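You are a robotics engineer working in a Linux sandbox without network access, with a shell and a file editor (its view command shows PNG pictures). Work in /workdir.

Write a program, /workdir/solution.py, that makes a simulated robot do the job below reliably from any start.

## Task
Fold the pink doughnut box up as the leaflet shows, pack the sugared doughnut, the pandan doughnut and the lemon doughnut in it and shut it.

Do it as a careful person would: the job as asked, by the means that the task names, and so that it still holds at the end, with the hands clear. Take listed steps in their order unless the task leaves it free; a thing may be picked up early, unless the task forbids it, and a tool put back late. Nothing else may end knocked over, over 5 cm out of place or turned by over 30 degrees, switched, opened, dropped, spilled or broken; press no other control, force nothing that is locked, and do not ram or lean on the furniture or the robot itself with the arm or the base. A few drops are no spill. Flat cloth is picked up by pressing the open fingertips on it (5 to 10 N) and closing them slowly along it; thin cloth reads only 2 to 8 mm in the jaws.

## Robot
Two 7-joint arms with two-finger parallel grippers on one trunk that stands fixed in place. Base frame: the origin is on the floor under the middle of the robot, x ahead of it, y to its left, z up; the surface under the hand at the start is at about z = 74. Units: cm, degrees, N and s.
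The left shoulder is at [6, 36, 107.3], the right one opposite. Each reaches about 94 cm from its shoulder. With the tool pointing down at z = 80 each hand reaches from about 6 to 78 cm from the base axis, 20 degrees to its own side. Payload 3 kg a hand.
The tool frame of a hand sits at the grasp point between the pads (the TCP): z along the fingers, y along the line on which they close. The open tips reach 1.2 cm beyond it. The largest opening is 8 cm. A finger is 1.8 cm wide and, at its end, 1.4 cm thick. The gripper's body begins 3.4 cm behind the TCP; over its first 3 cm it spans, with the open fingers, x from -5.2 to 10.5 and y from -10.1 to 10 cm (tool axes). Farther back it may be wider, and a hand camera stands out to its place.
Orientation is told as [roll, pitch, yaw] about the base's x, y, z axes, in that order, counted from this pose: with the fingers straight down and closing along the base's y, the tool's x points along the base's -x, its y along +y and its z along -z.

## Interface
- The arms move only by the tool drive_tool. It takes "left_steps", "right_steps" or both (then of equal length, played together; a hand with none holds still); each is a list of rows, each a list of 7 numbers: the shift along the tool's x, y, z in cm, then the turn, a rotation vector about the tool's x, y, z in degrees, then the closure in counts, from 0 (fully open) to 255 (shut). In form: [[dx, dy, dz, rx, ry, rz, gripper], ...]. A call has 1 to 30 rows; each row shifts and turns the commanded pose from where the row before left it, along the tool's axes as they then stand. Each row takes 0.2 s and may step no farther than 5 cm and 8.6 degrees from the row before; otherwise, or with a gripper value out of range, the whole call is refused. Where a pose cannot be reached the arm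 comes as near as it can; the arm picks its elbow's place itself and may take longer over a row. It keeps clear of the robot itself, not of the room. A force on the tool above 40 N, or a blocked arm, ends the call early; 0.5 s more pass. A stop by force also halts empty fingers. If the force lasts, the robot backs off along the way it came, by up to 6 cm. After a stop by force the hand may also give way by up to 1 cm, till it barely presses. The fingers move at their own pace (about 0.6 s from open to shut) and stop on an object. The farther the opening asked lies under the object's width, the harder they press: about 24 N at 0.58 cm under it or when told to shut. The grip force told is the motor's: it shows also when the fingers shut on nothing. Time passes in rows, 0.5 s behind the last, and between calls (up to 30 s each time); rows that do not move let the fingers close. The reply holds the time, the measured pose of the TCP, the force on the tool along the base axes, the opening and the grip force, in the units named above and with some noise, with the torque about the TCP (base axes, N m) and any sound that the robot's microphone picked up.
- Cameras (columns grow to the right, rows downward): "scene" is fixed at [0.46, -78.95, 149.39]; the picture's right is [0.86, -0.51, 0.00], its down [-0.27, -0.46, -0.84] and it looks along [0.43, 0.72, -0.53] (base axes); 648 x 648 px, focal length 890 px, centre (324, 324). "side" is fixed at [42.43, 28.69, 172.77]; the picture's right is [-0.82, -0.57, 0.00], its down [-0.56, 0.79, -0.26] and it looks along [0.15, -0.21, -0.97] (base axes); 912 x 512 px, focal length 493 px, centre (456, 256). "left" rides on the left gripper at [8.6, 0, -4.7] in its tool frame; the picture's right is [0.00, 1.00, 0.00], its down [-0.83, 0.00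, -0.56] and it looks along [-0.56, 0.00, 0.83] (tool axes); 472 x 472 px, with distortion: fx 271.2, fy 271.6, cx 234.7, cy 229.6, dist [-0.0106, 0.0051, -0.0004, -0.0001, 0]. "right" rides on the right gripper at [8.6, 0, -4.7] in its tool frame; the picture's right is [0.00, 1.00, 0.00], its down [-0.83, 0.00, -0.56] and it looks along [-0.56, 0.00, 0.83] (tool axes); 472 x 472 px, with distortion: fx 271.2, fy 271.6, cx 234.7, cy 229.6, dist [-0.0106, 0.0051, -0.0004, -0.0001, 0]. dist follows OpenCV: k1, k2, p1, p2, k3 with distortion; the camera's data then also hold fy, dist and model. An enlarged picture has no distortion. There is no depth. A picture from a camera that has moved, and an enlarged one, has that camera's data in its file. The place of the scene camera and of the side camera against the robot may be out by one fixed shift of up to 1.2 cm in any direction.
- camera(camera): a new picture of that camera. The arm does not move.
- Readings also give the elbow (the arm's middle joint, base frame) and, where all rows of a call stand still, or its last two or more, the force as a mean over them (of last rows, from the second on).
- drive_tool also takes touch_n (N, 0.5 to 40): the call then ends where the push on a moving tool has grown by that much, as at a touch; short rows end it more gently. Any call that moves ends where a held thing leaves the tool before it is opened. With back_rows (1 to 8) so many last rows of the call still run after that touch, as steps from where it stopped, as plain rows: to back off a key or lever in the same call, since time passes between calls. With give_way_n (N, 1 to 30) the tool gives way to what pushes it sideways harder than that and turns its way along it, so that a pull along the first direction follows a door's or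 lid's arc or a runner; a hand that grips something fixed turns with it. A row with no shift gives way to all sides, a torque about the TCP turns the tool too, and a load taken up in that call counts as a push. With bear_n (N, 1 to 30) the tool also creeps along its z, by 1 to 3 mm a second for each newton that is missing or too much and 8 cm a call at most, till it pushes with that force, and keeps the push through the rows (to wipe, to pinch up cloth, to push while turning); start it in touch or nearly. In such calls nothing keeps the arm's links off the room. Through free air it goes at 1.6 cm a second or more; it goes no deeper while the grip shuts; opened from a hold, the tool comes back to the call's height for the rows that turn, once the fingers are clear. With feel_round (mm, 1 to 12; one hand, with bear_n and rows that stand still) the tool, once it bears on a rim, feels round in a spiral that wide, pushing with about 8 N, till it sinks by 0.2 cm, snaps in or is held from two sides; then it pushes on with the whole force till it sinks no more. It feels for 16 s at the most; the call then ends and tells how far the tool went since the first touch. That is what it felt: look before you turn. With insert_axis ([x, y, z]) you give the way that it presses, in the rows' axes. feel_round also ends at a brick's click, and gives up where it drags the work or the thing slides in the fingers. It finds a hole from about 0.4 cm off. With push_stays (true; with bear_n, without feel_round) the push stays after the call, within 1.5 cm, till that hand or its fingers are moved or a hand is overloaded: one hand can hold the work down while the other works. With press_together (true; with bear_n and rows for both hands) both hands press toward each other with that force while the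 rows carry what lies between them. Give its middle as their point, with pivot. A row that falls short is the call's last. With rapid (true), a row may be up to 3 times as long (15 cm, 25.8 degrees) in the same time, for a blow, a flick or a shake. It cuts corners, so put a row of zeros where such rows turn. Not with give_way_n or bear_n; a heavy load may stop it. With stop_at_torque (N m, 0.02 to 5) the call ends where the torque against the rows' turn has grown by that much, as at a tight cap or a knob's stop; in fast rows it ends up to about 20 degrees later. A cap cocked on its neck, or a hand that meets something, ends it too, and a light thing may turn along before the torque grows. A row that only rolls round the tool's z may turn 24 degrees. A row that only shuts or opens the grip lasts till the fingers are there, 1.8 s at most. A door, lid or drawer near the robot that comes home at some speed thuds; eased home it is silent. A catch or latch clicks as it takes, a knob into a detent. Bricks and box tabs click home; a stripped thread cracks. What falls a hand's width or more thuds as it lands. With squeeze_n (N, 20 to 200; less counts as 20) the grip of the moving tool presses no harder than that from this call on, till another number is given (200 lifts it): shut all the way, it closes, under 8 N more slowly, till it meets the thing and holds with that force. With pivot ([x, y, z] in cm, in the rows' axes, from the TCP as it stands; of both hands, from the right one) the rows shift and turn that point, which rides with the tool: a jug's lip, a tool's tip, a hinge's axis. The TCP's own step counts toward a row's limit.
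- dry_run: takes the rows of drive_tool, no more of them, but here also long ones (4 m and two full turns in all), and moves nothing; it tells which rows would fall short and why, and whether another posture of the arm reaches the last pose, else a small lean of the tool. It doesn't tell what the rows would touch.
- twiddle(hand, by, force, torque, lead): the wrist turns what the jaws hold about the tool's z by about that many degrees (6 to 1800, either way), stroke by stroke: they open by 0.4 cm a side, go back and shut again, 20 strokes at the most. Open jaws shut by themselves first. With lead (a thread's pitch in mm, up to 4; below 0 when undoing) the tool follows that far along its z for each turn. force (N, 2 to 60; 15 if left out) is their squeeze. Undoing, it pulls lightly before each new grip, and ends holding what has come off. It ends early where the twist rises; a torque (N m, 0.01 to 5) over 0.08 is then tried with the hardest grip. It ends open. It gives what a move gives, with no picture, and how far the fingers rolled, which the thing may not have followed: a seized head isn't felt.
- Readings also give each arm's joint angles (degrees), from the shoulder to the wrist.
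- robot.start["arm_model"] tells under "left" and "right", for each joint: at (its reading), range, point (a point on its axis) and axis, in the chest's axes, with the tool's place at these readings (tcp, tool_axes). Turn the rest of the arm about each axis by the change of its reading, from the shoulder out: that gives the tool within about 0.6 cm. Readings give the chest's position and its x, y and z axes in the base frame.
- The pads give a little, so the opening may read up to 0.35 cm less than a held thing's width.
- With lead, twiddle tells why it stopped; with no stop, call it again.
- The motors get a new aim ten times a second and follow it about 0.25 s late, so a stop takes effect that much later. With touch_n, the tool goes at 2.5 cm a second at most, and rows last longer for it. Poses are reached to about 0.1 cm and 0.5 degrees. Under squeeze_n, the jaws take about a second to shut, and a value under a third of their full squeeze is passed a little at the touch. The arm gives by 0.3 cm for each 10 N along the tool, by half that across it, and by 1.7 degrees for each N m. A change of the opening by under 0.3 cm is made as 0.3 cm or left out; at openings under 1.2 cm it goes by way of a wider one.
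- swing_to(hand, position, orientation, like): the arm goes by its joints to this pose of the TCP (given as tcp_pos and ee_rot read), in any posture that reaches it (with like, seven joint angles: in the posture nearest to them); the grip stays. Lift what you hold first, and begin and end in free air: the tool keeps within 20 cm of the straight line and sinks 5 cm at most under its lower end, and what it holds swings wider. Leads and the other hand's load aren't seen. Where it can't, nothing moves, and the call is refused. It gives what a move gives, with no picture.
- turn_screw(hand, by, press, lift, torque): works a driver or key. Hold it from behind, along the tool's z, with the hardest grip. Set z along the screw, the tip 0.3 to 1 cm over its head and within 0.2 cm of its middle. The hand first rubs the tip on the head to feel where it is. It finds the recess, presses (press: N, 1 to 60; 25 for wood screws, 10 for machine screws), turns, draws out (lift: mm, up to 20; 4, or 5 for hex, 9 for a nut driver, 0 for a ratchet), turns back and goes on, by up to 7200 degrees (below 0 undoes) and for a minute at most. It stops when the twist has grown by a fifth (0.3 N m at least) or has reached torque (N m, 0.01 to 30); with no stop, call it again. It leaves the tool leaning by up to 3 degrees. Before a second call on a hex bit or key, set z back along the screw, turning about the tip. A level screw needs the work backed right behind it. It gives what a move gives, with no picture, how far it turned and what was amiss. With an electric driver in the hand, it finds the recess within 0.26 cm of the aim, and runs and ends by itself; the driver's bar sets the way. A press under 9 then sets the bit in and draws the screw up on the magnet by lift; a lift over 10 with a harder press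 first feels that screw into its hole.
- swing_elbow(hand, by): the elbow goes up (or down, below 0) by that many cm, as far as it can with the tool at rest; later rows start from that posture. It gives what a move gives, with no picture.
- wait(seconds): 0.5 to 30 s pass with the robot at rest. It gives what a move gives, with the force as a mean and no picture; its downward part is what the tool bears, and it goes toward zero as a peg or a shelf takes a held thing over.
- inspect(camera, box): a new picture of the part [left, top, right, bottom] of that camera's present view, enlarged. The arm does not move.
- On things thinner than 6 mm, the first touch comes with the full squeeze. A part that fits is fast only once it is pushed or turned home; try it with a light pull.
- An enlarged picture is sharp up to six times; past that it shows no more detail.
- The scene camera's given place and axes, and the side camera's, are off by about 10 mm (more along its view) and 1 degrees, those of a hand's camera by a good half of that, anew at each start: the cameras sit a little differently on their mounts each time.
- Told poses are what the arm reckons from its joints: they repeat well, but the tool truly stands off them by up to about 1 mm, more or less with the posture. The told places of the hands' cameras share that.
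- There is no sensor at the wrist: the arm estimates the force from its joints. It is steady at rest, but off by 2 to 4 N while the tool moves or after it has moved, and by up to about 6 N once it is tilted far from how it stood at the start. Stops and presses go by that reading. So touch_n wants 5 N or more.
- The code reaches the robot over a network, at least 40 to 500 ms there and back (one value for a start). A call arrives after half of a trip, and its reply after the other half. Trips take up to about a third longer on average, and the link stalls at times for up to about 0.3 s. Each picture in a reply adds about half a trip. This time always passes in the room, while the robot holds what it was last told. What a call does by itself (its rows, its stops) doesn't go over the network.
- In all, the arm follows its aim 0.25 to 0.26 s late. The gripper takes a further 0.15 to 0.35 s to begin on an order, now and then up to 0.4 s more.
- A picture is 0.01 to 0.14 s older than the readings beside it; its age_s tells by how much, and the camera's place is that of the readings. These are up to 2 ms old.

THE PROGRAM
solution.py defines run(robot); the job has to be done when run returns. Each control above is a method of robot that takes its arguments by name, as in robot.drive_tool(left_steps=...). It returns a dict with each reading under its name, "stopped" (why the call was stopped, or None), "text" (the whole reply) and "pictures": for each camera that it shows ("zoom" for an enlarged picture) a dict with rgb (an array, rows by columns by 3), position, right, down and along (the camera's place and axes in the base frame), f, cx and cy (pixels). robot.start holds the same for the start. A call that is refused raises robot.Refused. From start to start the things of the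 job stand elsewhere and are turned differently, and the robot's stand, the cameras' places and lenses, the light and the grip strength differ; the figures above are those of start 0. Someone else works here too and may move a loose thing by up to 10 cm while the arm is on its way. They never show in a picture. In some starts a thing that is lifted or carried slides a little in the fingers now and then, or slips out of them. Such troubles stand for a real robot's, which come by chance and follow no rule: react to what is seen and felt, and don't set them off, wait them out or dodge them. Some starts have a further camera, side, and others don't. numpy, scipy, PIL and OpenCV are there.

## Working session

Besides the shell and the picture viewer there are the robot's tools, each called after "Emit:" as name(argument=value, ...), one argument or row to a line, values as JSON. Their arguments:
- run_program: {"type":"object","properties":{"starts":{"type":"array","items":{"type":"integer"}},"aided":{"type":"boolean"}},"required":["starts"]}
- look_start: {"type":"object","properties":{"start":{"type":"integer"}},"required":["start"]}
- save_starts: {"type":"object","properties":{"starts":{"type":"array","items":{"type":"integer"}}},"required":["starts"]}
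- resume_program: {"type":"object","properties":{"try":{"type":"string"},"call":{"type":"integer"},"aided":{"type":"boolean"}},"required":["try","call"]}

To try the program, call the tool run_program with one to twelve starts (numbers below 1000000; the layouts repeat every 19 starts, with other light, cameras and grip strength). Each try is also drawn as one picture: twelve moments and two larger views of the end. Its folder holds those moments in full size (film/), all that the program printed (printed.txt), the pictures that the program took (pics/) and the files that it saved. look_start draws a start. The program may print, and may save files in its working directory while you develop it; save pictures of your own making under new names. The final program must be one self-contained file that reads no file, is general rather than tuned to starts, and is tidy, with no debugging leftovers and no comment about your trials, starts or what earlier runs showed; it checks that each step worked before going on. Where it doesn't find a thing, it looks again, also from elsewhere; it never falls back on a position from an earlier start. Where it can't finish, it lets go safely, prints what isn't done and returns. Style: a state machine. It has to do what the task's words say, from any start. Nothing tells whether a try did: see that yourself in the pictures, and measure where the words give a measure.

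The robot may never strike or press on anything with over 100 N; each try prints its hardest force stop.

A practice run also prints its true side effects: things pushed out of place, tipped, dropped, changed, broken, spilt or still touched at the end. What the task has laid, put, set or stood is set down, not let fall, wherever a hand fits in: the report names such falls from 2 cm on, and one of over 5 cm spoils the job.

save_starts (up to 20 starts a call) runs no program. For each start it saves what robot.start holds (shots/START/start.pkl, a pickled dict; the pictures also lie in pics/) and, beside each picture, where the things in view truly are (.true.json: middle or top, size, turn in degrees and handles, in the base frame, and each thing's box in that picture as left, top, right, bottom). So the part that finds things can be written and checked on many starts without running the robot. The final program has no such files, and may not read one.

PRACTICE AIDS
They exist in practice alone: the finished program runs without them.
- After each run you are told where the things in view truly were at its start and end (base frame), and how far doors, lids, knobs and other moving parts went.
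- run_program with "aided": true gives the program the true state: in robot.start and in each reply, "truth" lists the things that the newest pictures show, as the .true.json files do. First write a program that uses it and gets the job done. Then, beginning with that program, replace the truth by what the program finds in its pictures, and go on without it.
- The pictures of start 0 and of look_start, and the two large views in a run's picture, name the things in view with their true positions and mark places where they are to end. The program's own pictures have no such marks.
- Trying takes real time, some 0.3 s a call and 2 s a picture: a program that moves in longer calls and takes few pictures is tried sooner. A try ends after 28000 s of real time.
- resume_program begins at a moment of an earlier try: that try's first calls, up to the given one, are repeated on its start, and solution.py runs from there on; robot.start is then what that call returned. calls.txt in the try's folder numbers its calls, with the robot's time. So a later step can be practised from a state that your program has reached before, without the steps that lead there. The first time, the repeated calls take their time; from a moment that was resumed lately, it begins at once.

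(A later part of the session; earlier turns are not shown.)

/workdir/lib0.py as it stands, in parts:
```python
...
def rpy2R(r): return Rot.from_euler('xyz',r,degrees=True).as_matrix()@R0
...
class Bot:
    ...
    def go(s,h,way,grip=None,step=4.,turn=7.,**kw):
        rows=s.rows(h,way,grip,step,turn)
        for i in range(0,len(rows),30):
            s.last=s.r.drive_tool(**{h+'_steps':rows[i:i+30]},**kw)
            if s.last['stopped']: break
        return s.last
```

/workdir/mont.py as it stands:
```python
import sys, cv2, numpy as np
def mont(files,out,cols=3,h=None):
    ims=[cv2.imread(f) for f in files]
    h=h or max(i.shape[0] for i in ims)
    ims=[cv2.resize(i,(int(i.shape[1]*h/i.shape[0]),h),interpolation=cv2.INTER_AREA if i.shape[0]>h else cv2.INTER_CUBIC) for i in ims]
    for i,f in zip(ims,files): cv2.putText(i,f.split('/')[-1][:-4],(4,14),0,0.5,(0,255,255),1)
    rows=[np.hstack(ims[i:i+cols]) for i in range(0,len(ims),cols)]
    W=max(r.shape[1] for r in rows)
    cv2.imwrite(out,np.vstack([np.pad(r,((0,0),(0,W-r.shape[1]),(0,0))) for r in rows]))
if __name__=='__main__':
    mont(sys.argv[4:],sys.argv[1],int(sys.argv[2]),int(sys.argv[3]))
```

View /workdir/pics/m.png

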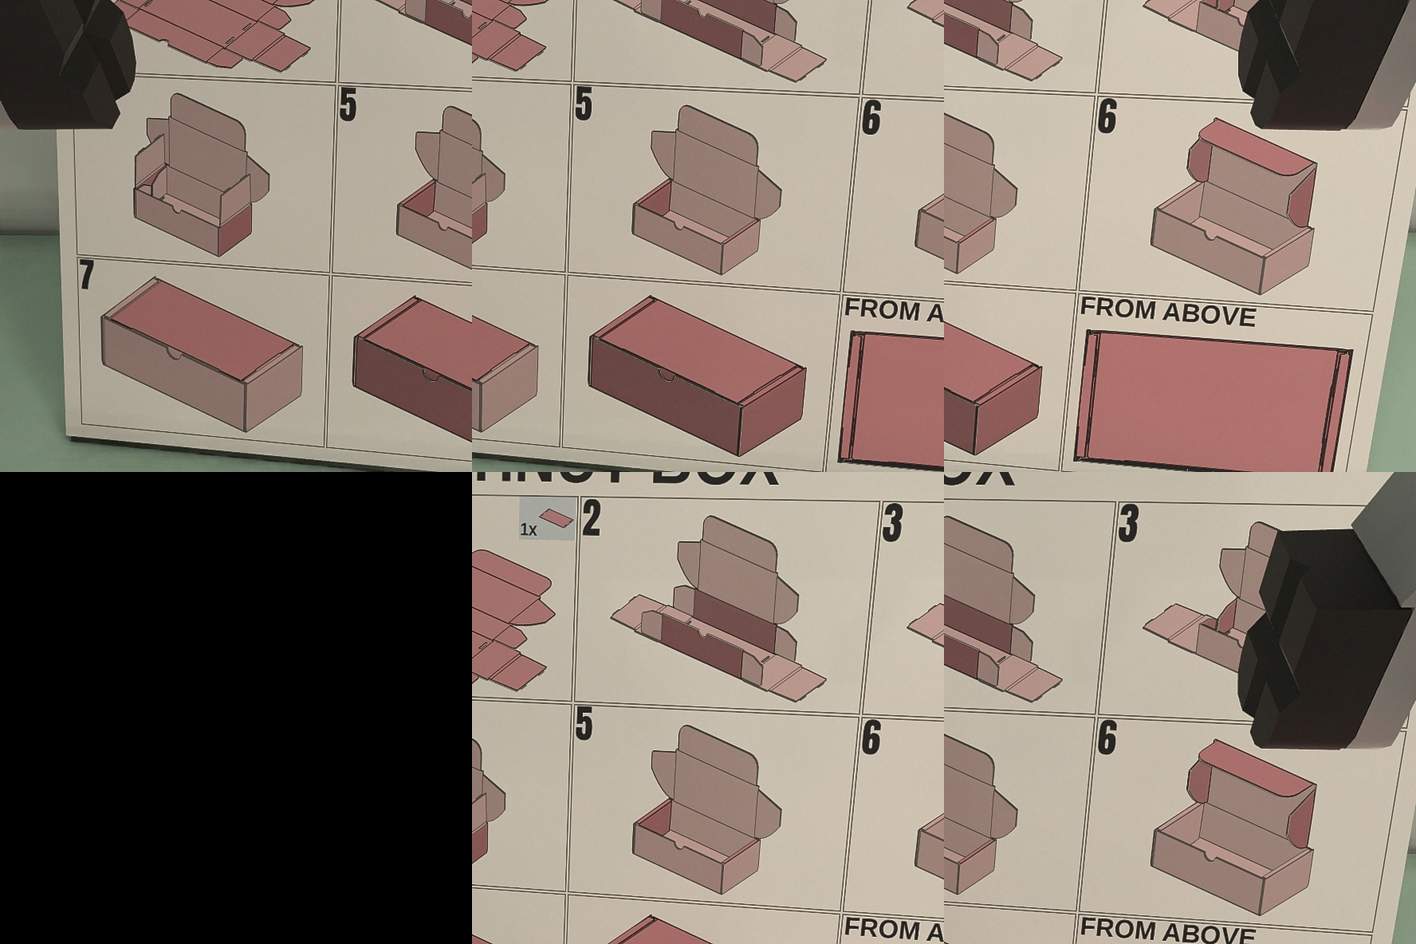

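View /workdir/pics/m2.png

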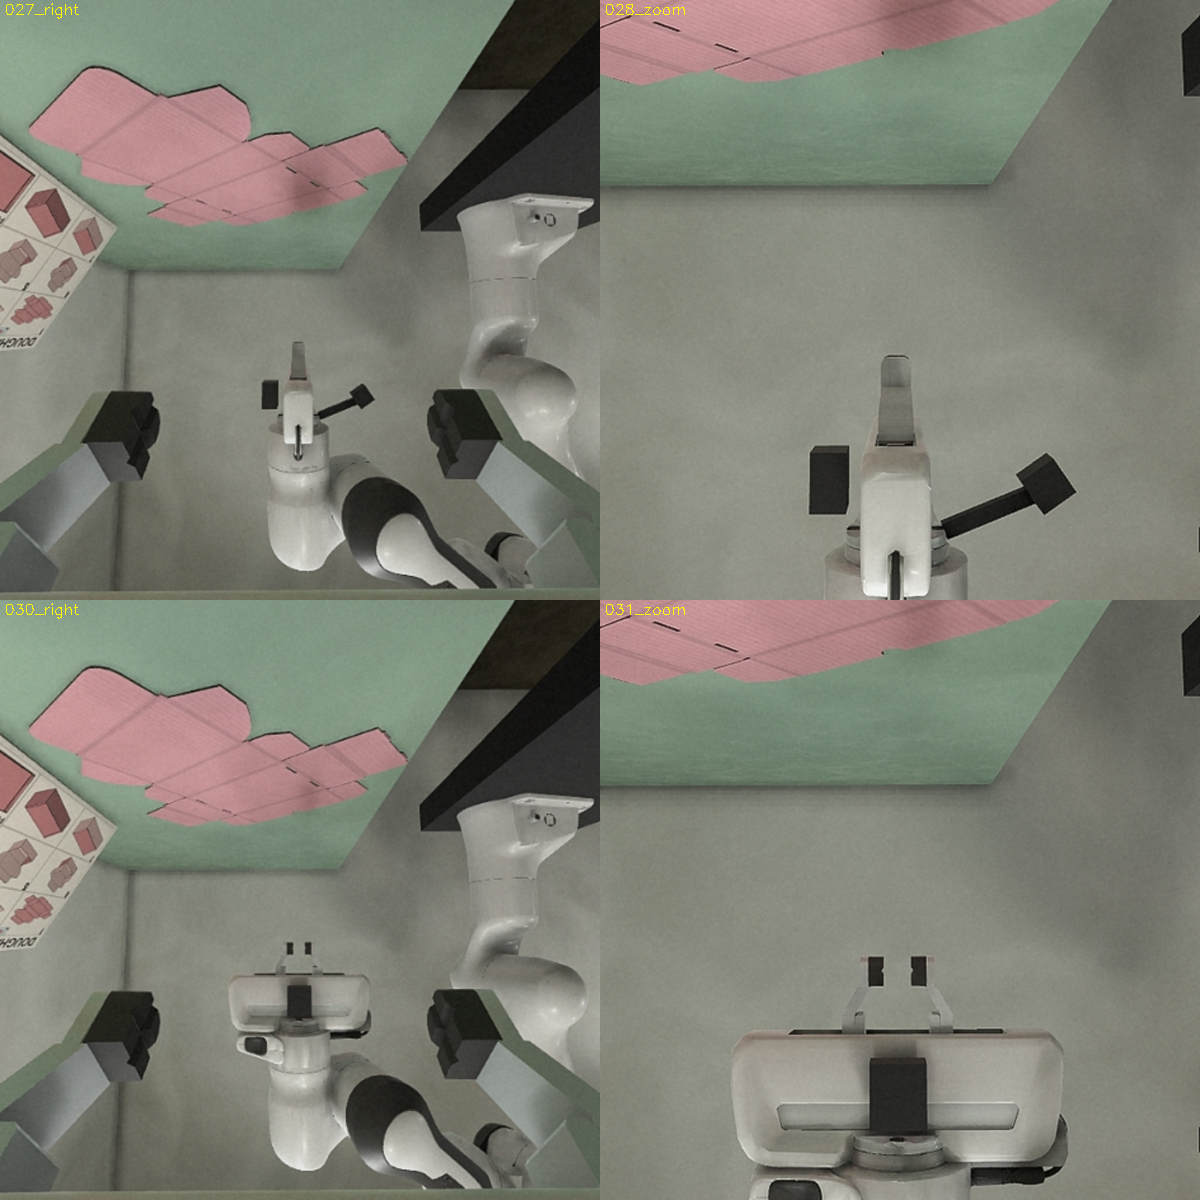

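```bash
cd /workdir && cat lib0.py > solution.py; cat >> solution.py <<'EOF'
def proj(pic,P):
    d=np.array(P)-pic['position']
    return pic['cx']+pic['f']*(d@pic['right'])/(d@pic['along']), pic['cy']+pic['f']*(d@pic['down'])/(d@pic['along'])
def run(robot):
    b=Bot(robot)
    r=b.go('right',[([45,-4,104],rpy2R([0,-55.7,90]))],grip=0)
    for yaw in (-90,0,-45):
        r=b.go('left',[([45,18,95],rpy2R([0,0,yaw]))],grip=200)
        r=b.go('left',[([45,18,95],rpy2R([0,0,yaw]))]*3,grip=200)
        print(r['left_tcp_pos'],r['left_ee_rot'],r['right_tcp_pos'],r['right_ee_rot'],r['left_grip_width'])
        pic=robot.camera(camera='right')['pictures']['right']
        u,v=proj(pic,[45,18,96])
        robot.inspect(camera='right',box=[int(u-39),int(v-39),int(u+39),int(v+39)])
        robot.inspect(camera='right',box=[int(u-110),int(v-40),int(u+110),int(v+180)])
EOF
```

```text
(no output)
```

Emit:
run_program(
  starts=[0],
)

```text
start 0: the program ran to its end; ended at 18 s after 16 calls; force stops 0; side effects: none; picture: runs/005_start0/film.png
truly, at the start (base frame, cm): pink doughnut box middle [52.3, 26.1, 74.1], turned -143.0 degrees; sugared doughnut middle [53.8, -22.0, 76.3], turned -67.0 degrees; pink doughnut box inside top [52.6, 25.8, 74.3], turned -143.0 degrees; pandan doughnut middle [61.8, -18.5, 76.3], turned -67.0 degrees; lemon doughnut middle [69.9, -15.0, 76.3], turned -67.0 degrees; pink doughnut box right outer wall middle [41.0, 17.7, 74.1], turned to -0.0 degrees (shut 90.0, open 0.0); pink doughnut box right back ear middle [47.1, 11.3, 74.1], turned to 0.0 degrees (shut 90.0, open 0.0); pink doughnut box right wall top middle [38.1, 15.6, 74.1], turned to 0.0 degrees (shut 90.0, open 0.0); pink doughnut box right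 front ear middle [36.7, 25.4, 74.1], turned to -0.0 degrees (shut 90.0, open 0.0); pink doughnut box back wall middle [57.6, 18.9, 74.1], turned to -0.0 degrees (shut 90.0, open 0.0); pink doughnut box front wall middle [47.0, 33.2, 74.1], turned to 0.0 degrees (shut 90.0, open 0.0); pink doughnut box right inner wall middle [35.3, 13.5, 74.1], turned to 0.0 degrees (shut 90.0, open 0.0); serving board middle [61.8, -18.5, 74.6], turned -67.0 degrees; pink doughnut box right lid wing middle [53.1, 4.7, 74.1], turned to 0.0 degrees (shut 90.0, open 0.0); pink doughnut box lid middle [62.8, 11.9, 74.1], turned to -0.0 degrees (shut 90.0, open 0.0); pink doughnut box left outer wall middle [63.7, 34.5, 74.1], turned to -0.0 degrees (shut 90.0, open 0.0)
truly, at the end (base frame, cm): pink doughnut box middle [52.3, 26.1, 74.1], turned -143.0 degrees; sugared doughnut middle [53.8, -22.0, 76.3], turned -67.0 degrees; pink doughnut box inside top [52.6, 25.8, 74.3], turned -143.0 degrees; pandan doughnut middle [61.8, -18.5, 76.3], turned -67.0 degrees; lemon doughnut middle [69.9, -15.0, 76.3], turned -67.0 degrees; pink doughnut box right outer wall middle [41.0, 17.7, 74.1], turned to -0.0 degrees (shut 90.0, open 0.0); pink doughnut box right back ear middle [47.1, 11.3, 74.1], turned to 0.0 degrees (shut 90.0, open 0.0); pink doughnut box right wall top middle [38.1, 15.6, 74.1], turned to 0.0 degrees (shut 90.0, open 0.0); pink doughnut box right inner wall middle [35.3, 13.5, 74.1], turned to 0.0 degrees (shut 90.0, open 0.0); pink doughnut box right front ear middle [36.7, 25.4, 74.1], turned to -0.0 degrees (shut 90.0, open 0.0); pink doughnut box back wall middle [57.6, 18.9, 74.1], turned to -0.0 degrees (shut 90.0, open 0.0); pink doughnut box front wall middle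 [47.0, 33.2, 74.1], turned to 0.0 degrees (shut 90.0, open 0.0); pink doughnut box right lid wing middle [53.1, 4.7, 74.1], turned to 0.0 degrees (shut 90.0, open 0.0); pink doughnut box lid middle [62.8, 11.9, 74.1], turned to -0.0 degrees (shut 90.0, open 0.0); pink doughnut box left back ear middle [68.0, 26.8, 74.1], turned to 0.0 degrees (shut 90.0, open 0.0); pink doughnut box left outer wall middle [63.7, 34.5, 74.1], turned to -0.0 degrees (shut 90.0, open 0.0)
truly, parts that move: pink doughnut box right outer wall turns from 90 (shut) to 0 (open) degrees: -0 at the start, -0 to -0 on the way, -0 at the end; pink doughnut box right back ear turns from 90 (shut) to 0 (open) degrees: 0 at the start, 0 to 0 on the way, 0 at the end; pink doughnut box right wall top turns from 90 (shut) to 0 (open) degrees: 0 at the start, 0 to 0 on the way, 0 at the end; pink doughnut box right front ear turns from 90 (shut) to 0 (open) degrees: -0 at the start, -0 to -0 on the way, -0 at the end; pink doughnut box back wall turns from 90 (shut) to 0 (open) degrees: -0 at the start, -0 to -0 on the way, -0 at the end; pink doughnut box front wall turns from 90 (shut) to 0 (open) degrees: 0 at the start, 0 to 0 on the way, 0 at the end; pink doughnut box right inner wall turns from 90 (shut) to 0 (open) degrees: 0 at the start, 0 to 0 on the way, 0 at the end; pink doughnut box right lid wing turns from 90 (shut) to 0 (open) degrees: 0 at the start, 0 to 0 on the way, 0 at the end
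[45.08, 17.97, 95.03] [-0.1, -0.1, -89.9] [45.04, -4.02, 104.0] [-0.3, -55.8, 90.0] 1.71
[44.93, 17.99, 94.93] [0.2, -0.1, 0.1] [45.04, -4.02, 104.0] [-0.3, -55.8, 90.0] 1.71
[45.0, 17.99, 95.01] [0.0, -0.4, -44.7] [45.04, -4.02, 104.0] [-0.3, -55.8, 90.0] 1.71
```

```bash
cd /workdir && D=$(ls -d runs/* | tail -1); F=($D/pics/*zoom.png); python3 mont.py pics/m.png 3 600 ${F[0]} ${F[2]} ${F[4]} ${F[1]} ${F[3]} ${F[5]}; cat ${F[0]%.png}.json  ${F[1]%.png}.json
```

```text
{"position": [44.99, -12.77, 99.56], "right": [-1.0, 0.0036, -0.0035], "down": [-0.0035, 0.001, 1.0], "along": [0.0036, 1.0, -0.001], "f": 1640.7, "cx": 234.1, "cy": 426.9, "age_s": 0.021}{"position": [44.99, -12.77, 99.56], "right": [-1.0, 0.0036, -0.0035], "down": [-0.0035, 0.001, 1.0], "along": [0.0036, 1.0, -0.001], "f": 579.4, "cx": 235.3, "cy": 153.4, "age_s": 0.044}
```

View /workdir/pics/m.png

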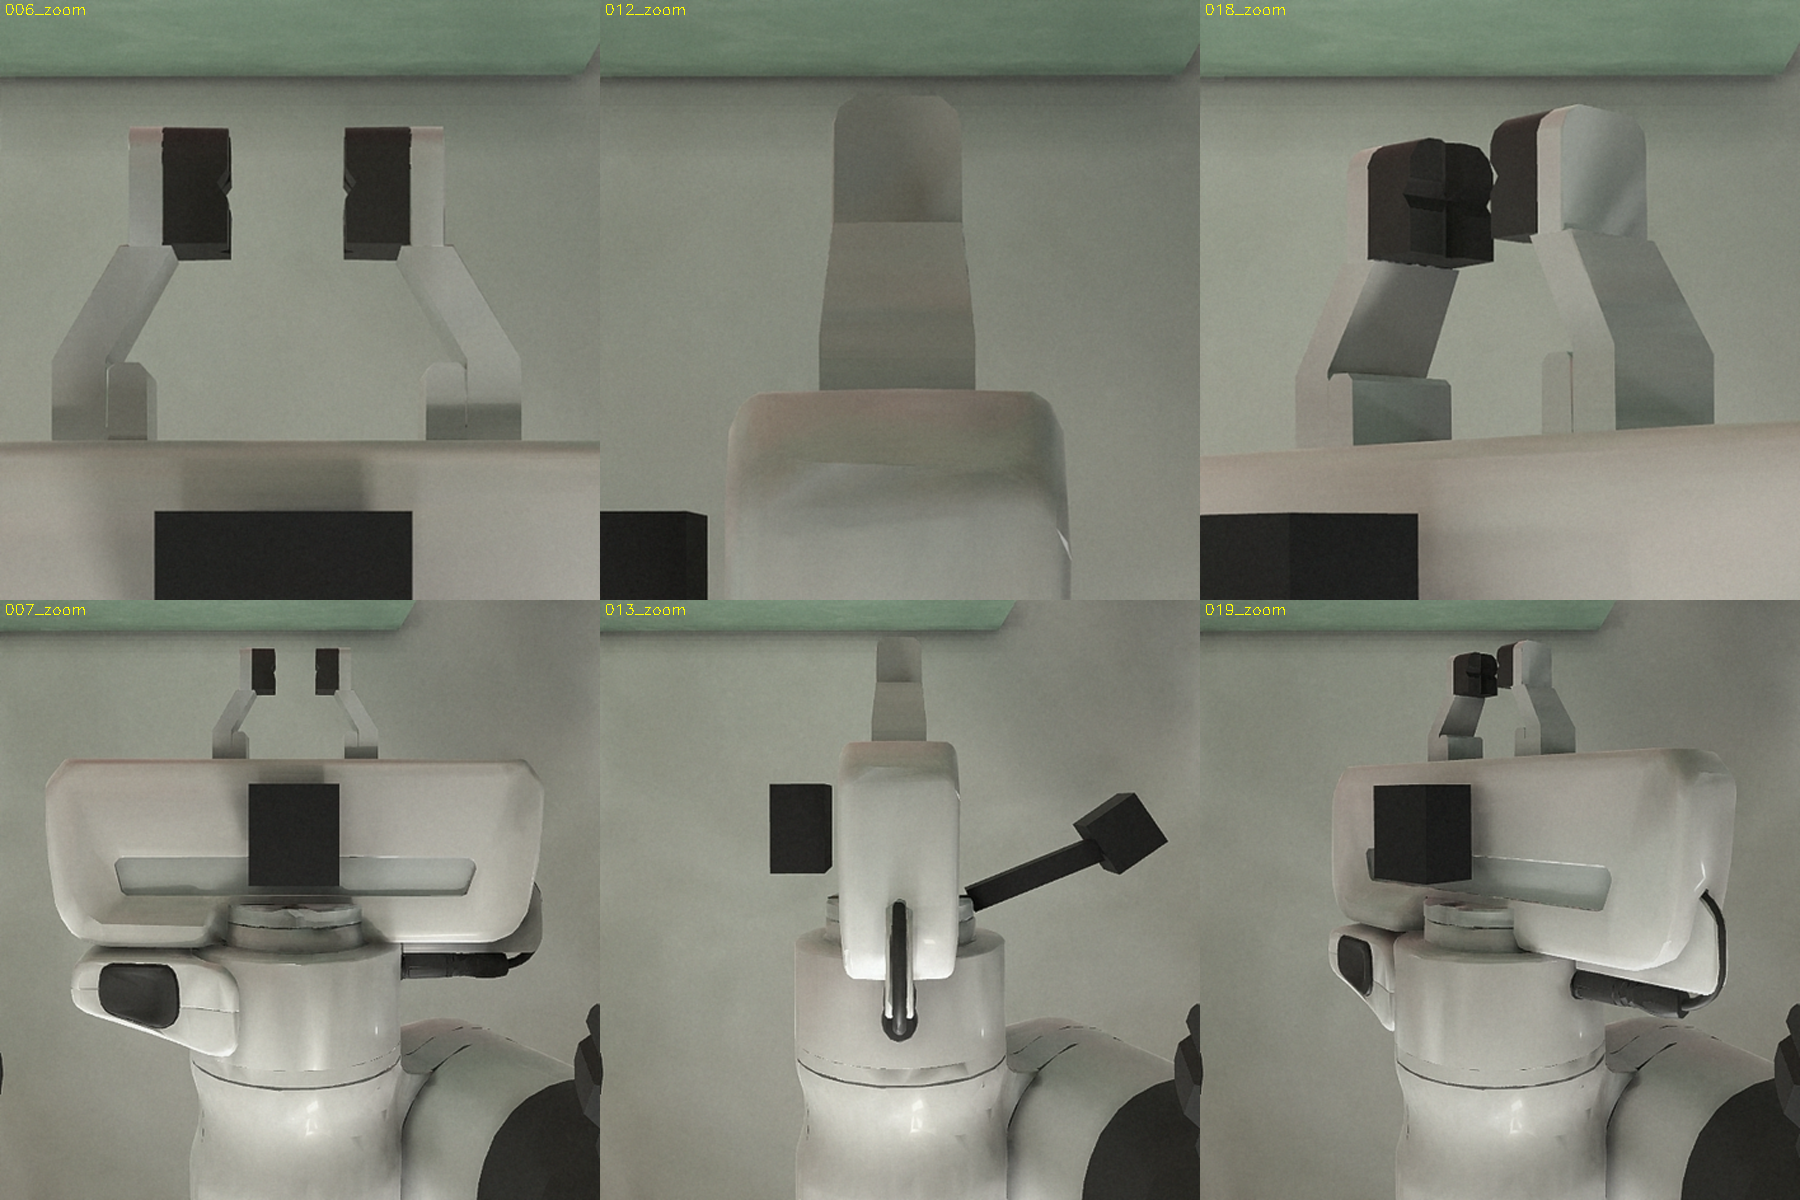

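```bash
cd /workdir && cat > rect.py <<'EOF'
import glob,cv2,json,numpy as np
f=sorted(glob.glob('/workdir/runs/004_start0/pics/01[1-9]_zoom.png'))
S=30; W,H=52*S,46*S
X,Y=np.meshgrid(np.arange(W)/S-26,31-np.arange(H)/S)
a=np.radians(-143.3); c=np.array([52.33,26.1])
P=np.stack([c[0]+X*np.cos(a)-Y*np.sin(a),c[1]+X*np.sin(a)+Y*np.cos(a),X*0+74.3],-1)
out=np.zeros((H,W,3),np.uint8)
for x in f:
    j=json.load(open(x[:-3]+'json')); d=P-j['position']; z=d@j['along']
    u=(j['cx']+j['f']*(d@j['right'])/z).astype(np.float32); v=(j['cy']+j['f']*(d@j['down'])/z).astype(np.float32)
    m=(u>2)&(u<469)&(v>2)&(v<469)
    out[m]=cv2.remap(cv2.imread(x),u,v,cv2.INTER_CUBIC)[m]
cv2.imwrite('pics/blank_rect.png',out)
for gx in range(-25,26,5): cv2.line(out,((gx+26)*S,0),((gx+26)*S,H),(255,0,0),1); cv2.putText(out,str(gx),((gx+26)*S+2,15),0,0.5,(0,0,0),1)
for gy in range(-15,31,5): cv2.line(out,(0,(31-gy)*S),(W,(31-gy)*S),(255,0,0),1); cv2.putText(out,str(gy),(2,(31-gy)*S-2),0,0.5,(0,0,0),1)
cv2.imwrite('pics/m.png',out)
EOF
python3 rect.py; python3 - <<'EOF'
import json,glob,numpy as np,collections
# mean part geometry in box frame over all layouts
acc=collections.defaultdict(list)
for s in range(19):
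    th={}
    for f in glob.glob(f'/workdir/shots/{s}/pics/*.true.json'):
        for t in json.load(open(f))['things']: th[t['name']]=t
    b=th['pink doughnut box']; a=np.radians(b['yaw']); R=np.array([[np.cos(a),np.sin(a),0],[-np.sin(a),np.cos(a),0],[0,0,1]])
    c=np.array(b['centre']);c[2]=74
    for n,t in th.items():
        if 'pivot' in t:
            acc[n].append(np.r_[R@(t['centre']-c),R@(t['pivot']-c),R@t['axis'],R@(np.array(t.get('handles',[c])[0])-c),t['shut_open']])
np.set_printoptions(precision=2,suppress=True,linewidth=200)
for n in sorted(acc): print(n[18:].ljust(18),len(acc[n]),np.mean(acc[n],0))
EOF
```

```text
back wall          19 [-0.01  8.93  0.1  -0.01  5.66  0.1   1.    0.    0.    0.    0.    0.   90.    0.  ]
front wall         13 [ 0.02 -8.88  0.1   0.02 -5.65  0.1  -1.   -0.    0.    0.    0.    0.   90.    0.  ]
left back ear      17 [-13.02   8.77   0.1  -10.5    8.96   0.1    0.     1.     0.   -14.95   8.37   0.1   90.     0.  ]
left front ear     10 [-12.96  -8.8    0.1  -10.45  -9.01   0.1   -0.     1.     0.   -14.9   -8.41   0.1   90.     0.  ]
left inner wall    11 [-21.22  -0.01   0.1  -18.02  -0.01   0.1   -0.     1.     0.   -23.65  -0.01   0.1   90.     0.  ]
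left lid wing      13 [-12.11  17.66   0.1   -9.71  17.48   0.1    0.     1.     0.   -14.52  18.78   0.1   90.     0.  ]
left outer wall    17 [-14.1   -0.01   0.1  -10.82  -0.     0.1   -0.     1.     0.     0.     0.     0.    90.     0.  ]
left wall top      16 [-17.67  -0.02   0.1  -17.34  -0.02   0.1   -0.     1.     0.     0.     0.     0.    90.     0.  ]
lid                15 [-0.01 17.65  0.1  -0.02 12.16  0.1   1.   -0.    0.    0.    0.    0.   90.    0.  ]
right back ear     9 [12.99  8.8   0.1  10.48  8.99  0.1   0.   -1.    0.   14.92  8.39  0.1  90.    0.  ]
right front ear    6 [13.01 -8.73  0.1  10.48 -8.95  0.1   0.   -1.    0.   14.94 -8.34  0.1  90.    0.  ]
right inner wall   6 [21.19 -0.03  0.1  18.   -0.03  0.1  -0.   -1.    0.   23.66 -0.04  0.1  90.    0.  ]
right lid wing     9 [12.09 17.67  0.1   9.68 17.5   0.1  -0.   -1.    0.   14.48 18.8   0.1  90.    0.  ]
right outer wall   9 [14.11  0.04  0.1  10.83  0.    0.1   0.   -1.    0.    0.    0.    0.   90.    0.  ]
right wall top     5 [17.68 -0.04  0.1  17.33 -0.04  0.1  -0.   -1.    0.    0.    0.    0.   90.    0.  ]
tuck flap          7 [ 0.02 26.05  0.1   0.03 23.11  0.1   1.   -0.    0.    0.01 28.15  0.1  90.    0.  ]
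```

View /workdir/pics/m.png

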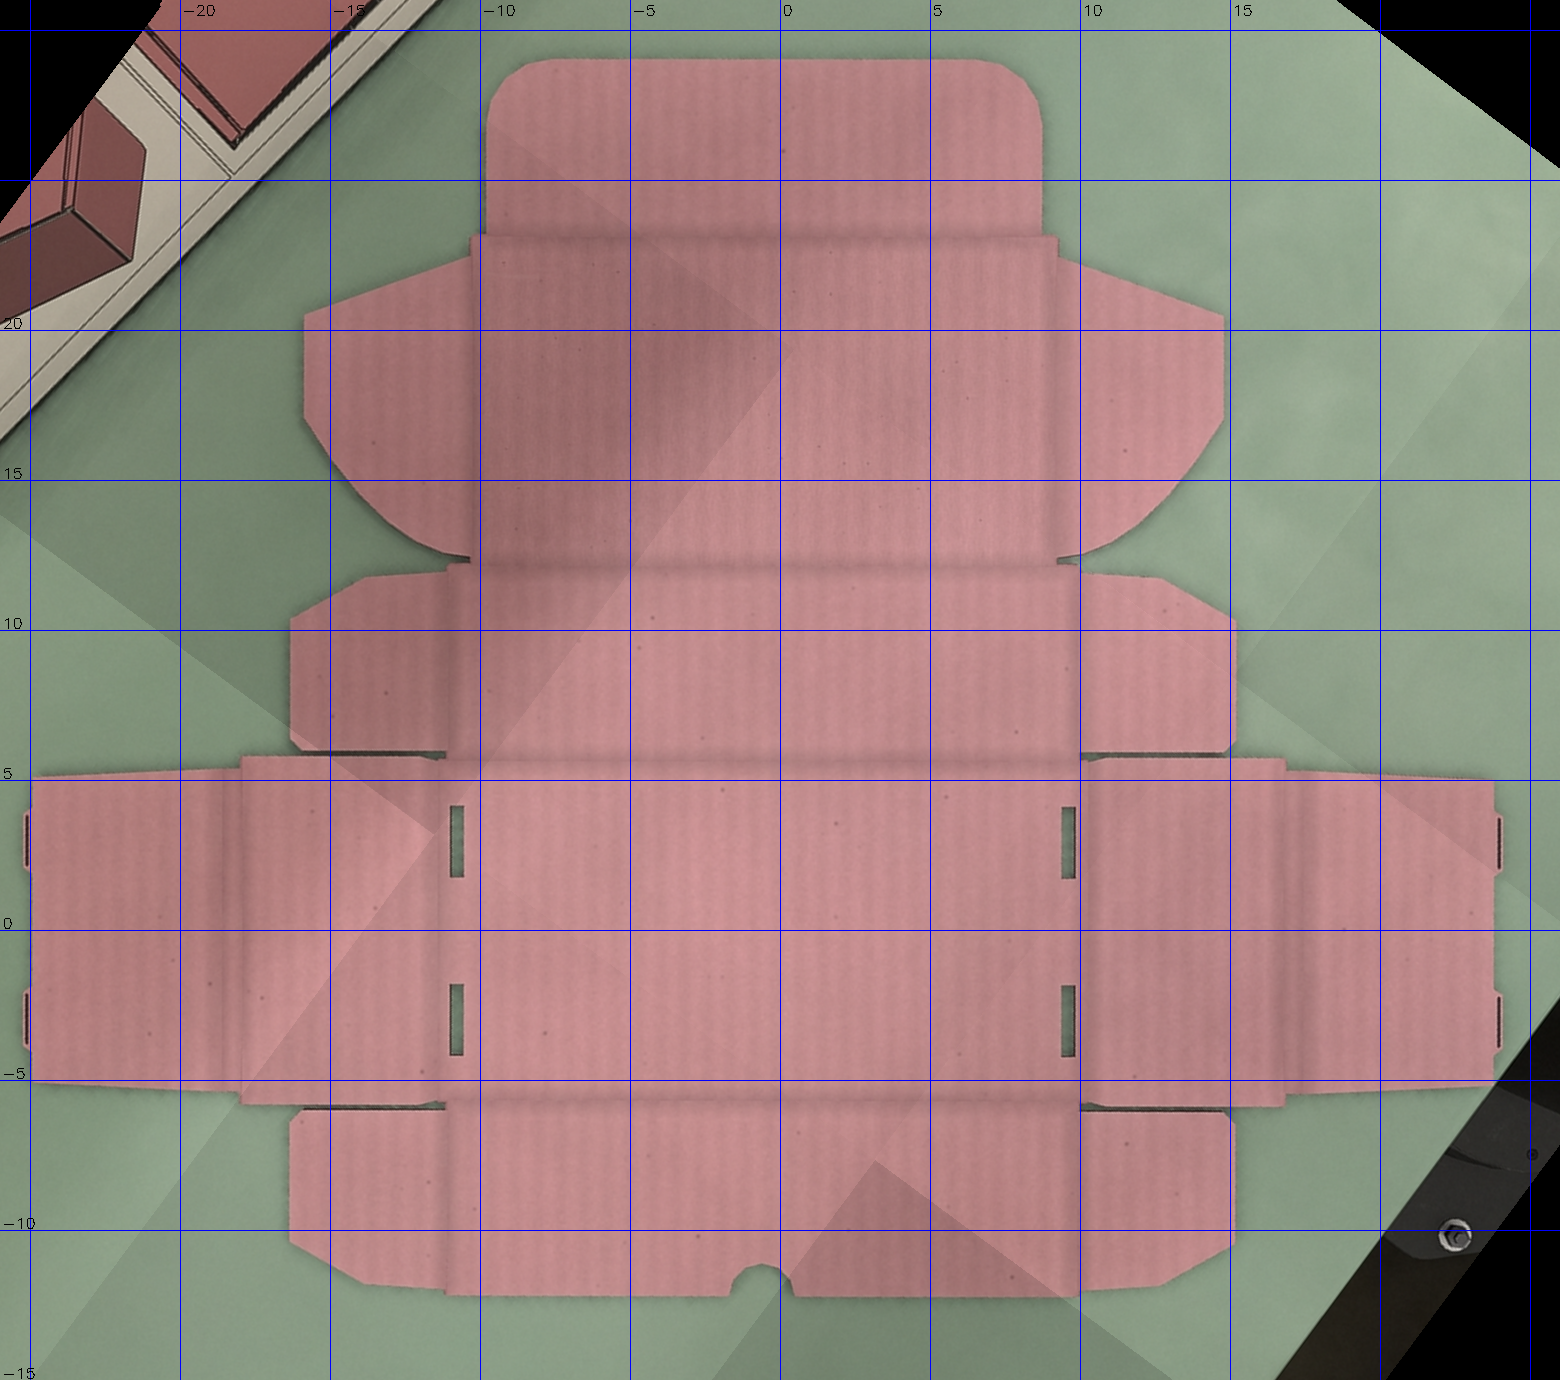

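```bash
cd /workdir && cat > lib1.py <<'EOF'
import numpy as np, json, time
from scipy.spatial.transform import Rotation as Rot
np.set_printoptions(precision=2,suppress=True,linewidth=200)
R0=np.diag([-1.,1,-1])
def rpy2R(r): return Rot.from_euler('xyz',r,degrees=True).as_matrix()@R0
def R2rpy(R): return Rot.from_matrix(R@R0.T).as_euler('xyz',degrees=True)
def Rx(a): return Rot.from_euler('x',a,degrees=True).as_matrix()
def Ry(a): return Rot.from_euler('y',a,degrees=True).as_matrix()
def Rz(a): return Rot.from_euler('z',a,degrees=True).as_matrix()
LOG=open('log.txt','w')
def log(*a): print(*a,file=LOG,flush=True)
SH={'pink doughnut box ':'','right ':'R','left ':'L',' wall':'',' ear':'E','lid wing':'wing','wall top':'top',' flap':''}
def short(n):
    for a,b in SH.items(): n=n.replace(a,b)
    return n
class Bot:
    def __init__(s,robot):
        s.r=robot; s.last=robot.start
        s.grip={h:int(round(255*(1-s.last[h+'_grip_width']/8))) for h in ('left','right')}
        s.cmd={h:s.pose(h) for h in ('left','right')}
        s.setbox()
    def truth(s): return {t['name']:t for t in s.last.get('truth',[])}
    def setbox(s):
        t=s.truth().get('pink doughnut box')
        if t: s.c=np.array([t['centre'][0],t['centre'][1],74.]); s.B=Rz(t['yaw'])
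    def W(s,p): return s.c+s.B@np.array(p,float)
    def L(s,p): return s.B.T@(np.array(p,float)-s.c)
    def pose(s,h): return np.array(s.last[h+'_tcp_pos'],float), rpy2R(s.last[h+'_ee_rot'])
    def state(s,tag=''):
        t=s.truth(); b=t.get('pink doughnut box',{})
        a=' '.join(f"{short(n)}={x['now']:.0f}" for n,x in sorted(t.items()) if 'now' in x and abs(x['now'])>=0.5)
        hs=' '.join(f"{h[0].upper()}{s.L(s.pose(h)[0])}F{s.B.T@s.last[h+'_wrist_force']}w{s.last[h+'_grip_width']}" for h in ('left','right'))
        log(f"{tag} t={s.last['clock']} {hs} box{b.get('centre')}y{b.get('yaw')}t{b.get('tilt')} | {a}", s.last['stopped'] or '', s.last.get('sound') or '')
    def rows(s,h,way,n):
        p,R=s.cmd[h]; out=[]
        for w,k in zip(way,n):
            q,Q=np.array(w[0],float),w[1]
            if len(w)>2: s.grip[h]=w[2]
            rv=Rot.from_matrix(R.T@Q).as_rotvec(); d=(q-p)/k
            for i in range(k):
                out.append(list(R.T@d)+list(np.degrees(rv/k))+[s.grip[h]])
                R=R@Rot.from_rotvec(rv/k).as_matrix()
            p=q;R=Q
        s.cmd[h]=(p,R)
        return [[float(x) for x in r] for r in out]
    def counts(s,h,way,step,turn):
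        p,R=s.cmd[h]; n=[]
        for w in way:
            q,Q=np.array(w[0],float),w[1]
            n.append(max(1,int(np.ceil(max(np.linalg.norm(q-p)/step,np.degrees(Rot.from_matrix(R.T@Q).magnitude())/turn)))))
            p,R=q,Q
        return n
    def go(s,left=None,right=None,step=4.,turn=8.,tag=None,**kw):
        ways={h:w for h,w in (('left',left),('right',right)) if w}
        n=np.max([s.counts(h,w,step,turn) for h,w in ways.items()],0)
        rows={h:s.rows(h,w,n) for h,w in ways.items()}
        for i in range(0,n.sum(),30):
            s.last=s.r.drive_tool(**{h+'_steps':r[i:i+30] for h,r in rows.items()},**kw)
            if s.last['stopped']:
                for h in ways: s.cmd[h]=s.pose(h)
                break
        if tag is not None: s.state(tag)
        return s.last
    def wait(s,t,tag='wait'):
        s.last=s.r.wait(seconds=t); s.state(tag)
    def pic(s,c): return s.r.camera(camera=c)
EOF
cat lib1.py > solution.py; cat >> solution.py <<'EOF'
def run(robot):
    b=Bot(robot); W=b.W; b.state('start')
    RL=rpy2R([0,0,0]); 
    # left holds the floor, leaning to the left
    RL=Rx(-25)@rpy2R([0,0,-90])
    RR=rpy2R([0,0,90])
    b.go(left=[(W([-6,2,10]),RL,255)],right=[(W([8,-14,15]),RR,255)],tag='above')
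    b.go(left=[(W([-6,2,2.5]),RL)],right=[(W([8,-14.5,2.5]),RR)],tag='above')
    for i in range(3): b.go(left=[b.cmd['left']]*3,tag='still')
    r=b.go(left=[(W([-6,2,0.5]),RL)],step=0.2,touch_n=8,tag='touch'); log(r['text'])
    for i in range(2): b.go(left=[b.cmd['left']]*3,tag='still')
    p,R=b.cmd['left']
    b.go(left=[(p-[0,0,0.3],R)]*4,tag='press')
    for i in range(2): b.go(left=[b.cmd['left']]*3,tag='still')
    r=b.go(right=[(W([8,-14.5,0.5]),RR)],step=0.2,touch_n=6,tag='touch')
    for i in range(2): b.go(right=[b.cmd['right']]*3,tag='still')
    b.wait(1)
    b.pic('scene');b.pic('side')
    z=1.26
    b.go(right=[(W([8,-14.5,z]),RR)]*3,tag='level')
    y0=-12.15-1.45
    for d in (0,0.1,0.2):
        b.go(right=[(W([8,y0+d,z]),RR)]*3,tag=f'push {d}')
    r=6.5-0.2
    for a in (3,6,10,15,20,30,45,60):
        b.go(right=[(W([8,-5.65-r*np.cos(np.radians(a))-1.45,z+r*np.sin(np.radians(a))]),RR)],step=0.2,tag=f'arc {a}')
    b.pic('scene');b.pic('side')
EOF
```

```text
(no output)
```

Emit:
run_program(
  starts=[5],
  aided=true,
)

```text
start 5: the program ran to its end; ended at 50 s after 31 calls; force stops 0; side effects: donut box is still touched; picture: runs/006_start5/film.png
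truly, at the start (base frame, cm): pink doughnut box middle [43.1, 25.9, 74.1], turned -90.0 degrees; sugared doughnut middle [41.5, -21.7, 76.3], turned -46.0 degrees; pink doughnut box inside top [43.5, 25.9, 74.3], turned -90.0 degrees; pandan doughnut middle [47.8, -15.5, 76.3], turned -46.0 degrees; lemon doughnut middle [54.1, -9.4, 76.3], turned -46.0 degrees; pink doughnut box front wall middle [34.2, 25.8, 74.1], turned to 0.0 degrees (shut 90.0, open 0.0); pink doughnut box back wall middle [52.0, 25.9, 74.1], turned to -0.0 degrees (shut 90.0, open 0.0); pink doughnut box left outer wall middle [43.0, 40.0, 74.1], turned to -0.0 degrees (shut 90.0, open 0.0); serving board middle [47.8, -15.5, 74.6], turned -46.0 degrees; pink doughnut box left front ear middle [34.3, 38.8, 74.1], turned to -0.0 degrees (shut 90.0, open 0.0); pink doughnut box left back ear middle [51.8, 38.9, 74.1], turned to 0.0 degrees (shut 90.0, open 0.0); pink doughnut box left wall top middle [43.0, 43.5, 74.1], turned to 0.0 degrees (shut 90.0, open 0.0); pink doughnut box right outer wall middle [43.2, 11.8, 74.1], turned to -0.0 degrees (shut 90.0, open 0.0); pink doughnut box left inner wall middle [43.0, 47.1, 74.1], turned to 0.0 degrees (shut 90.0, open 0.0); pink doughnut box right front ear middle [34.4, 12.8, 74.1], turned to -0.0 degrees (shut 90.0, open 0.0); pink doughnut box lid middle [60.7, 25.9, 74.1], turned to -0.0 degrees (shut 90.0, open 0.0)
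truly, at the end (base frame, cm): pink doughnut box middle [43.1, 25.9, 74.1], turned -90.0 degrees; sugared doughnut middle [41.5, -21.7, 76.3], turned -46.0 degrees; pink doughnut box inside top [43.5, 25.9, 74.3], turned -90.0 degrees; pandan doughnut middle [47.8, -15.5, 76.3], turned -46.0 degrees; lemon doughnut middle [54.1, -9.4, 76.3], turned -46.0 degrees; pink doughnut box right front ear middle [34.4, 12.8, 74.2], turned to 0.0 degrees (shut 90.0, open 0.0); pink doughnut box left outer wall middle [43.0, 40.0, 74.2], turned to 0.0 degrees (shut 90.0, open 0.0); pink doughnut box back wall middle [52.0, 25.9, 74.1], turned to 0.0 degrees (shut 90.0, open 0.0); pink doughnut box left back ear middle [51.8, 38.9, 74.2], turned to 0.0 degrees (shut 90.0, open 0.0); pink doughnut box front wall middle [34.2, 25.8, 74.1], turned to 0.0 degrees (shut 90.0, open 0.0); pink doughnut box left wall top middle [43.0, 43.5, 74.2], turned to -0.0 degrees (shut 90.0, open 0.0); pink doughnut box left front ear middle [34.3, 38.8, 74.2], turned to 0.0 degrees (shut 90.0, open 0.0); pink doughnut box right outer wall middle [43.2, 11.8, 74.2], turned to 0.0 degrees (shut 90.0, open 0.0); pink doughnut box left inner wall middle [43.0, 47.1, 74.2], turned to -0.0 degrees (shut 90.0, open 0.0); pink doughnut box right wall top middle [43.2, 8.2, 74.2], turned to -0.0 degrees (shut 90.0, open 0.0); pink doughnut box left lid wing middle [60.7, 38.0, 74.1], turned to 0.0 degrees (shut 90.0, open 0.0)
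truly, parts that move: pink doughnut box front wall turns from 90 (shut) to 0 (open) degrees: 0 at the start, 0 to 0 on the way, 0 at the end; pink doughnut box back wall turns from 90 (shut) to 0 (open) degrees: -0 at the start, -0 to -0 on the way, 0 at the end; pink doughnut box left outer wall turns from 90 (shut) to 0 (open) degrees: -0 at the start, -0 to -0 on the way, 0 at the end; pink doughnut box left front ear turns from 90 (shut) to 0 (open) degrees: -0 at the start, -0 to -0 on the way, 0 at the end; pink doughnut box left back ear turns from 90 (shut) to 0 (open) degrees: 0 at the start, 0 to 0 on the way, 0 at the end; pink doughnut box left wall top turns from 90 (shut) to 0 (open) degrees: 0 at the start, 0 to 0 on the way, -0 at the end; pink doughnut box right outer wall turns from 90 (shut) to 0 (open) degrees: -0 at the start, -0 to -0 on the way, 0 at the end; pink doughnut box left inner wall turns from 90 (shut) to 0 (open) degrees: 0 at the start, 0 to 0 on the way, -0 at the end
```

```bash
cd /workdir && D=$(ls -d runs/* | tail -1); ls $D; cat $D/log.txt; python3 mont.py pics/m.png 2 600 $(ls $D/pics/*.png | tail -4)
```

```text
calls.txt
film
film.png
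log.txt
pics
printed.txt
solution.py
start t=0.0 L[-3.05 -0.66 33.6 ]F[0. 0. 0.]w8.0 R[46.25 19.53 32.66]F[0. 0. 0.]w8.0 box[43.1, 25.9, 74.1]y-90.0t0 |   
above t=3.6 L[-5.89  2.06 10.03]F[ 0.1 -0.   0.2]w0.0 R[  8.01 -14.1   15.02]F[1.6 1.1 1.8]w0.0 box[43.1, 25.9, 74.1]y-90.0t0 |   
above t=5.3 L[-5.91  2.05  2.47]F[-2.4  0.  -0.2]w0.0 R[  7.97 -14.55   2.63]F[ 2.5 -1.2  0.5]w0.0 box[43.1, 25.9, 74.1]y-90.0t0 |   
still t=6.8 L[-5.93  2.04  2.49]F[-2.5  0.1 -0.4]w0.0 R[  7.96 -14.55   2.52]F[ 2.  -0.9  0.1]w0.0 box[43.1, 25.9, 74.1]y-90.0t0 |   
still t=8.3 L[-5.93  2.04  2.49]F[-2.7  0.2 -0.3]w0.0 R[  7.96 -14.55   2.52]F[ 2.1 -1.   0.2]w0.0 box[43.1, 25.9, 74.1]y-90.0t0 |   
still t=9.8 L[-5.93  2.04  2.49]F[-2.7  0.2 -0.4]w0.0 R[  7.96 -14.55   2.52]F[ 2.1 -0.9  0.1]w0.0 box[43.1, 25.9, 74.1]y-90.0t0 |   
touch t=11.9 L[-5.93  2.01  1.78]F[-2.9 -0.1  1.1]w0.0 R[  7.96 -14.56   2.52]F[ 2.1 -1.   0.1]w0.0 box[43.1, 25.9, 74.1]y-90.0t0 |  stopped in row 6 (left hand): the force on the tool changed by as much as was asked; the commanded pose now lies on the row's line, as far along as the tool got 
clock: 11.9
left_tcp_pos: [45.11, 31.83, 75.78]
left_ee_rot: [-0.3, -25.1, -89.8]
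left_wrist_force: [-0.1, 2.9, 1.1]
left_torque: [-0.38, 0.11, 0.0]
left_grip_width: 0.0
left_grip_force: 20.7
left_joint angles: [33.7, 24.7, -28.6, 145.7, 78.4, 37.3, -156.5]
left_elbow: [24.59, 28.29, 132.98]
right_tcp_pos: [28.54, 17.94, 76.52]
right_ee_rot: [0.2, -0.1, 90.1]
right_wrist_force: [-1.0, -2.1, 0.1]
right_torque: [0.2, -0.25, 0.04]
right_grip_width: 0.0
right_grip_force: 20.6
right_joint angles: [45.5, 38.6, 20.3, 116.7, -26.0, 29.0, -5.3]
right_elbow: [21.99, -15.59, 127.21]
left joints allow a turn about the tool's z of: [50.0, -270.0]
chest position: [0.01, -0.01, 107.29]
chest axes: [[1.0, 0.0, 0.0001], [0.0, 1.0, 0.0], [-0.0001, 0.0, 1.0]]
stopped in row 6 (left hand): the force on the tool changed by as much as was asked; the commanded pose now lies on the row's line, as far along as the tool got
still t=13.4 L[-5.93  2.01  1.78]F[-2.5  0.   0.4]w0.0 R[  7.96 -14.55   2.52]F[ 2.1 -1.   0. ]w0.0 box[43.1, 25.9, 74.1]y-90.0t0 |   
still t=14.9 L[-5.93  2.01  1.78]F[-2.6  0.   0.4]w0.0 R[  7.96 -14.55   2.52]F[ 2.  -0.9 -0.1]w0.0 box[43.1, 25.9, 74.1]y-90.0t0 |   
press t=16.6 L[-5.93  2.01  1.76]F[-1.9 -1.7  9. ]w0.0 R[  7.97 -14.56   2.53]F[ 2.  -1.1 -0.1]w0.0 box[43.1, 25.9, 74.1]y-90.0t0 |   
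still t=18.1 L[-5.93  2.01  1.76]F[-1.8 -1.8  9. ]w0.0 R[  7.97 -14.56   2.53]F[ 2.  -1.  -0.2]w0.0 box[43.1, 25.9, 74.1]y-90.0t0 |   
still t=19.6 L[-5.93  2.01  1.76]F[-1.8 -1.7  8.9]w0.0 R[  7.97 -14.56   2.53]F[ 2.  -0.9  0. ]w0.0 box[43.1, 25.9, 74.1]y-90.0t0 |   
touch t=22.1 L[-5.93  2.01  1.78]F[-2.7 -0.4  0.8]w0.0 R[  7.98 -14.56   1.29]F[ 0.5  0.7 -0.2]w0.0 box[43.1, 25.9, 74.1]y-90.0t0 |  stopped in row 8 (right hand): the force on the tool changed by as much as was asked; the commanded pose now lies on the row's line, as far along as the tool got 
still t=23.6 L[-5.93  2.01  1.78]F[-2.4  0.1  0.2]w0.0 R[  7.98 -14.55   1.28]F[ 0.5  0.8 -0.1]w0.0 box[43.1, 25.9, 74.1]y-90.0t0 |   
still t=25.1 L[-5.93  2.01  1.78]F[-2.2  0.1  0.2]w0.0 R[  7.98 -14.55   1.28]F[ 0.5  0.8 -0.2]w0.0 box[43.1, 25.9, 74.1]y-90.0t0 |   
wait t=27.0 L[-5.93  2.01  1.78]F[-2.3  0.1  0.1]w0.0 R[  7.98 -14.55   1.28]F[ 0.4  0.8 -0.2]w0.0 box[43.1, 25.9, 74.1]y-90.0t0 |   
level t=29.8 L[-5.93  2.01  1.78]F[-2.3  0.2  0.2]w0.0 R[  7.98 -14.55   1.28]F[ 0.6  0.7 -0.1]w0.0 box[43.1, 25.9, 74.1]y-90.0t0 |   
push 0 t=31.2 L[-5.93  2.    1.78]F[-2.2 -0.3 -0.1]w0.0 R[  7.97 -13.68   1.28]F[ 0.8 -3.5  2. ]w0.0 box[43.1, 25.9, 74.1]y-90.0t0 |   
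push 0.1 t=32.8 L[-5.93  2.01  1.78]F[-2.4  0.  -0.1]w0.0 R[  8.01 -13.51   1.28]F[ 3.  -1.9  1.2]w0.0 box[43.1, 25.9, 74.1]y-90.0t0 |   
push 0.2 t=34.2 L[-5.93  2.01  1.78]F[-2.4  0.   0.1]w0.0 R[  8.01 -13.41   1.29]F[ 2.4 -1.8  0.4]w0.0 box[43.1, 25.9, 74.1]y-90.0t0 |   
arc 3 t=35.6 L[-5.93  2.01  1.78]F[-2.3 -0.2  0.5]w0.0 R[  8.05 -13.41   1.58]F[ 1.3 -1.2 -0.8]w0.0 box[43.1, 25.9, 74.1]y-90.0t0 |   
arc 6 t=36.8 L[-5.93  2.01  1.78]F[-2.1  0.2 -0.5]w0.0 R[  8.03 -13.39   1.9 ]F[ 2.2 -0.6 -0.9]w0.0 box[43.1, 25.9, 74.1]y-90.0t0 |   
arc 10 t=38.3 L[-5.93  2.01  1.78]F[-2.1 -0.2  0.3]w0.0 R[  7.99 -13.3    2.34]F[ 0.8 -2.5 -2.6]w0.0 box[43.1, 25.9, 74.1]y-90.0t0 |   
arc 15 t=39.9 L[-5.93  2.01  1.78]F[-2.  -0.1  0.2]w0.0 R[  7.99 -13.19   2.89]F[ 0.4 -1.7 -2.1]w0.0 box[43.1, 25.9, 74.1]y-90.0t0 |   
arc 20 t=41.4 L[-5.93  2.01  1.78]F[-2.2  0.2 -0.5]w0.0 R[  8.04 -13.05   3.39]F[ 1.4 -1.6 -1.7]w0.0 box[43.1, 25.9, 74.1]y-90.0t0 |   
arc 30 t=43.4 L[-5.93  2.01  1.78]F[-2.3  0.   0. ]w0.0 R[  8.01 -12.52   4.34]F[ 0.2 -3.4 -1.5]w0.0 box[43.1, 25.9, 74.1]y-90.0t0 |   
arc 45 t=46.1 L[-5.93  2.01  1.78]F[-2.2  0.3 -0.5]w0.0 R[  7.95 -11.56   5.66]F[ 0.1 -1.6  0.2]w0.0 box[43.1, 25.9, 74.1]y-90.0t0 |   
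arc 60 t=48.8 L[-5.93  2.01  1.78]F[-2.3 -0.2  0. ]w0.0 R[  8.02 -10.24   6.61]F[ 1.6 -1.2  0.1]w0.0 box[43.1, 25.9, 74.1]y-90.0t0 |   
```

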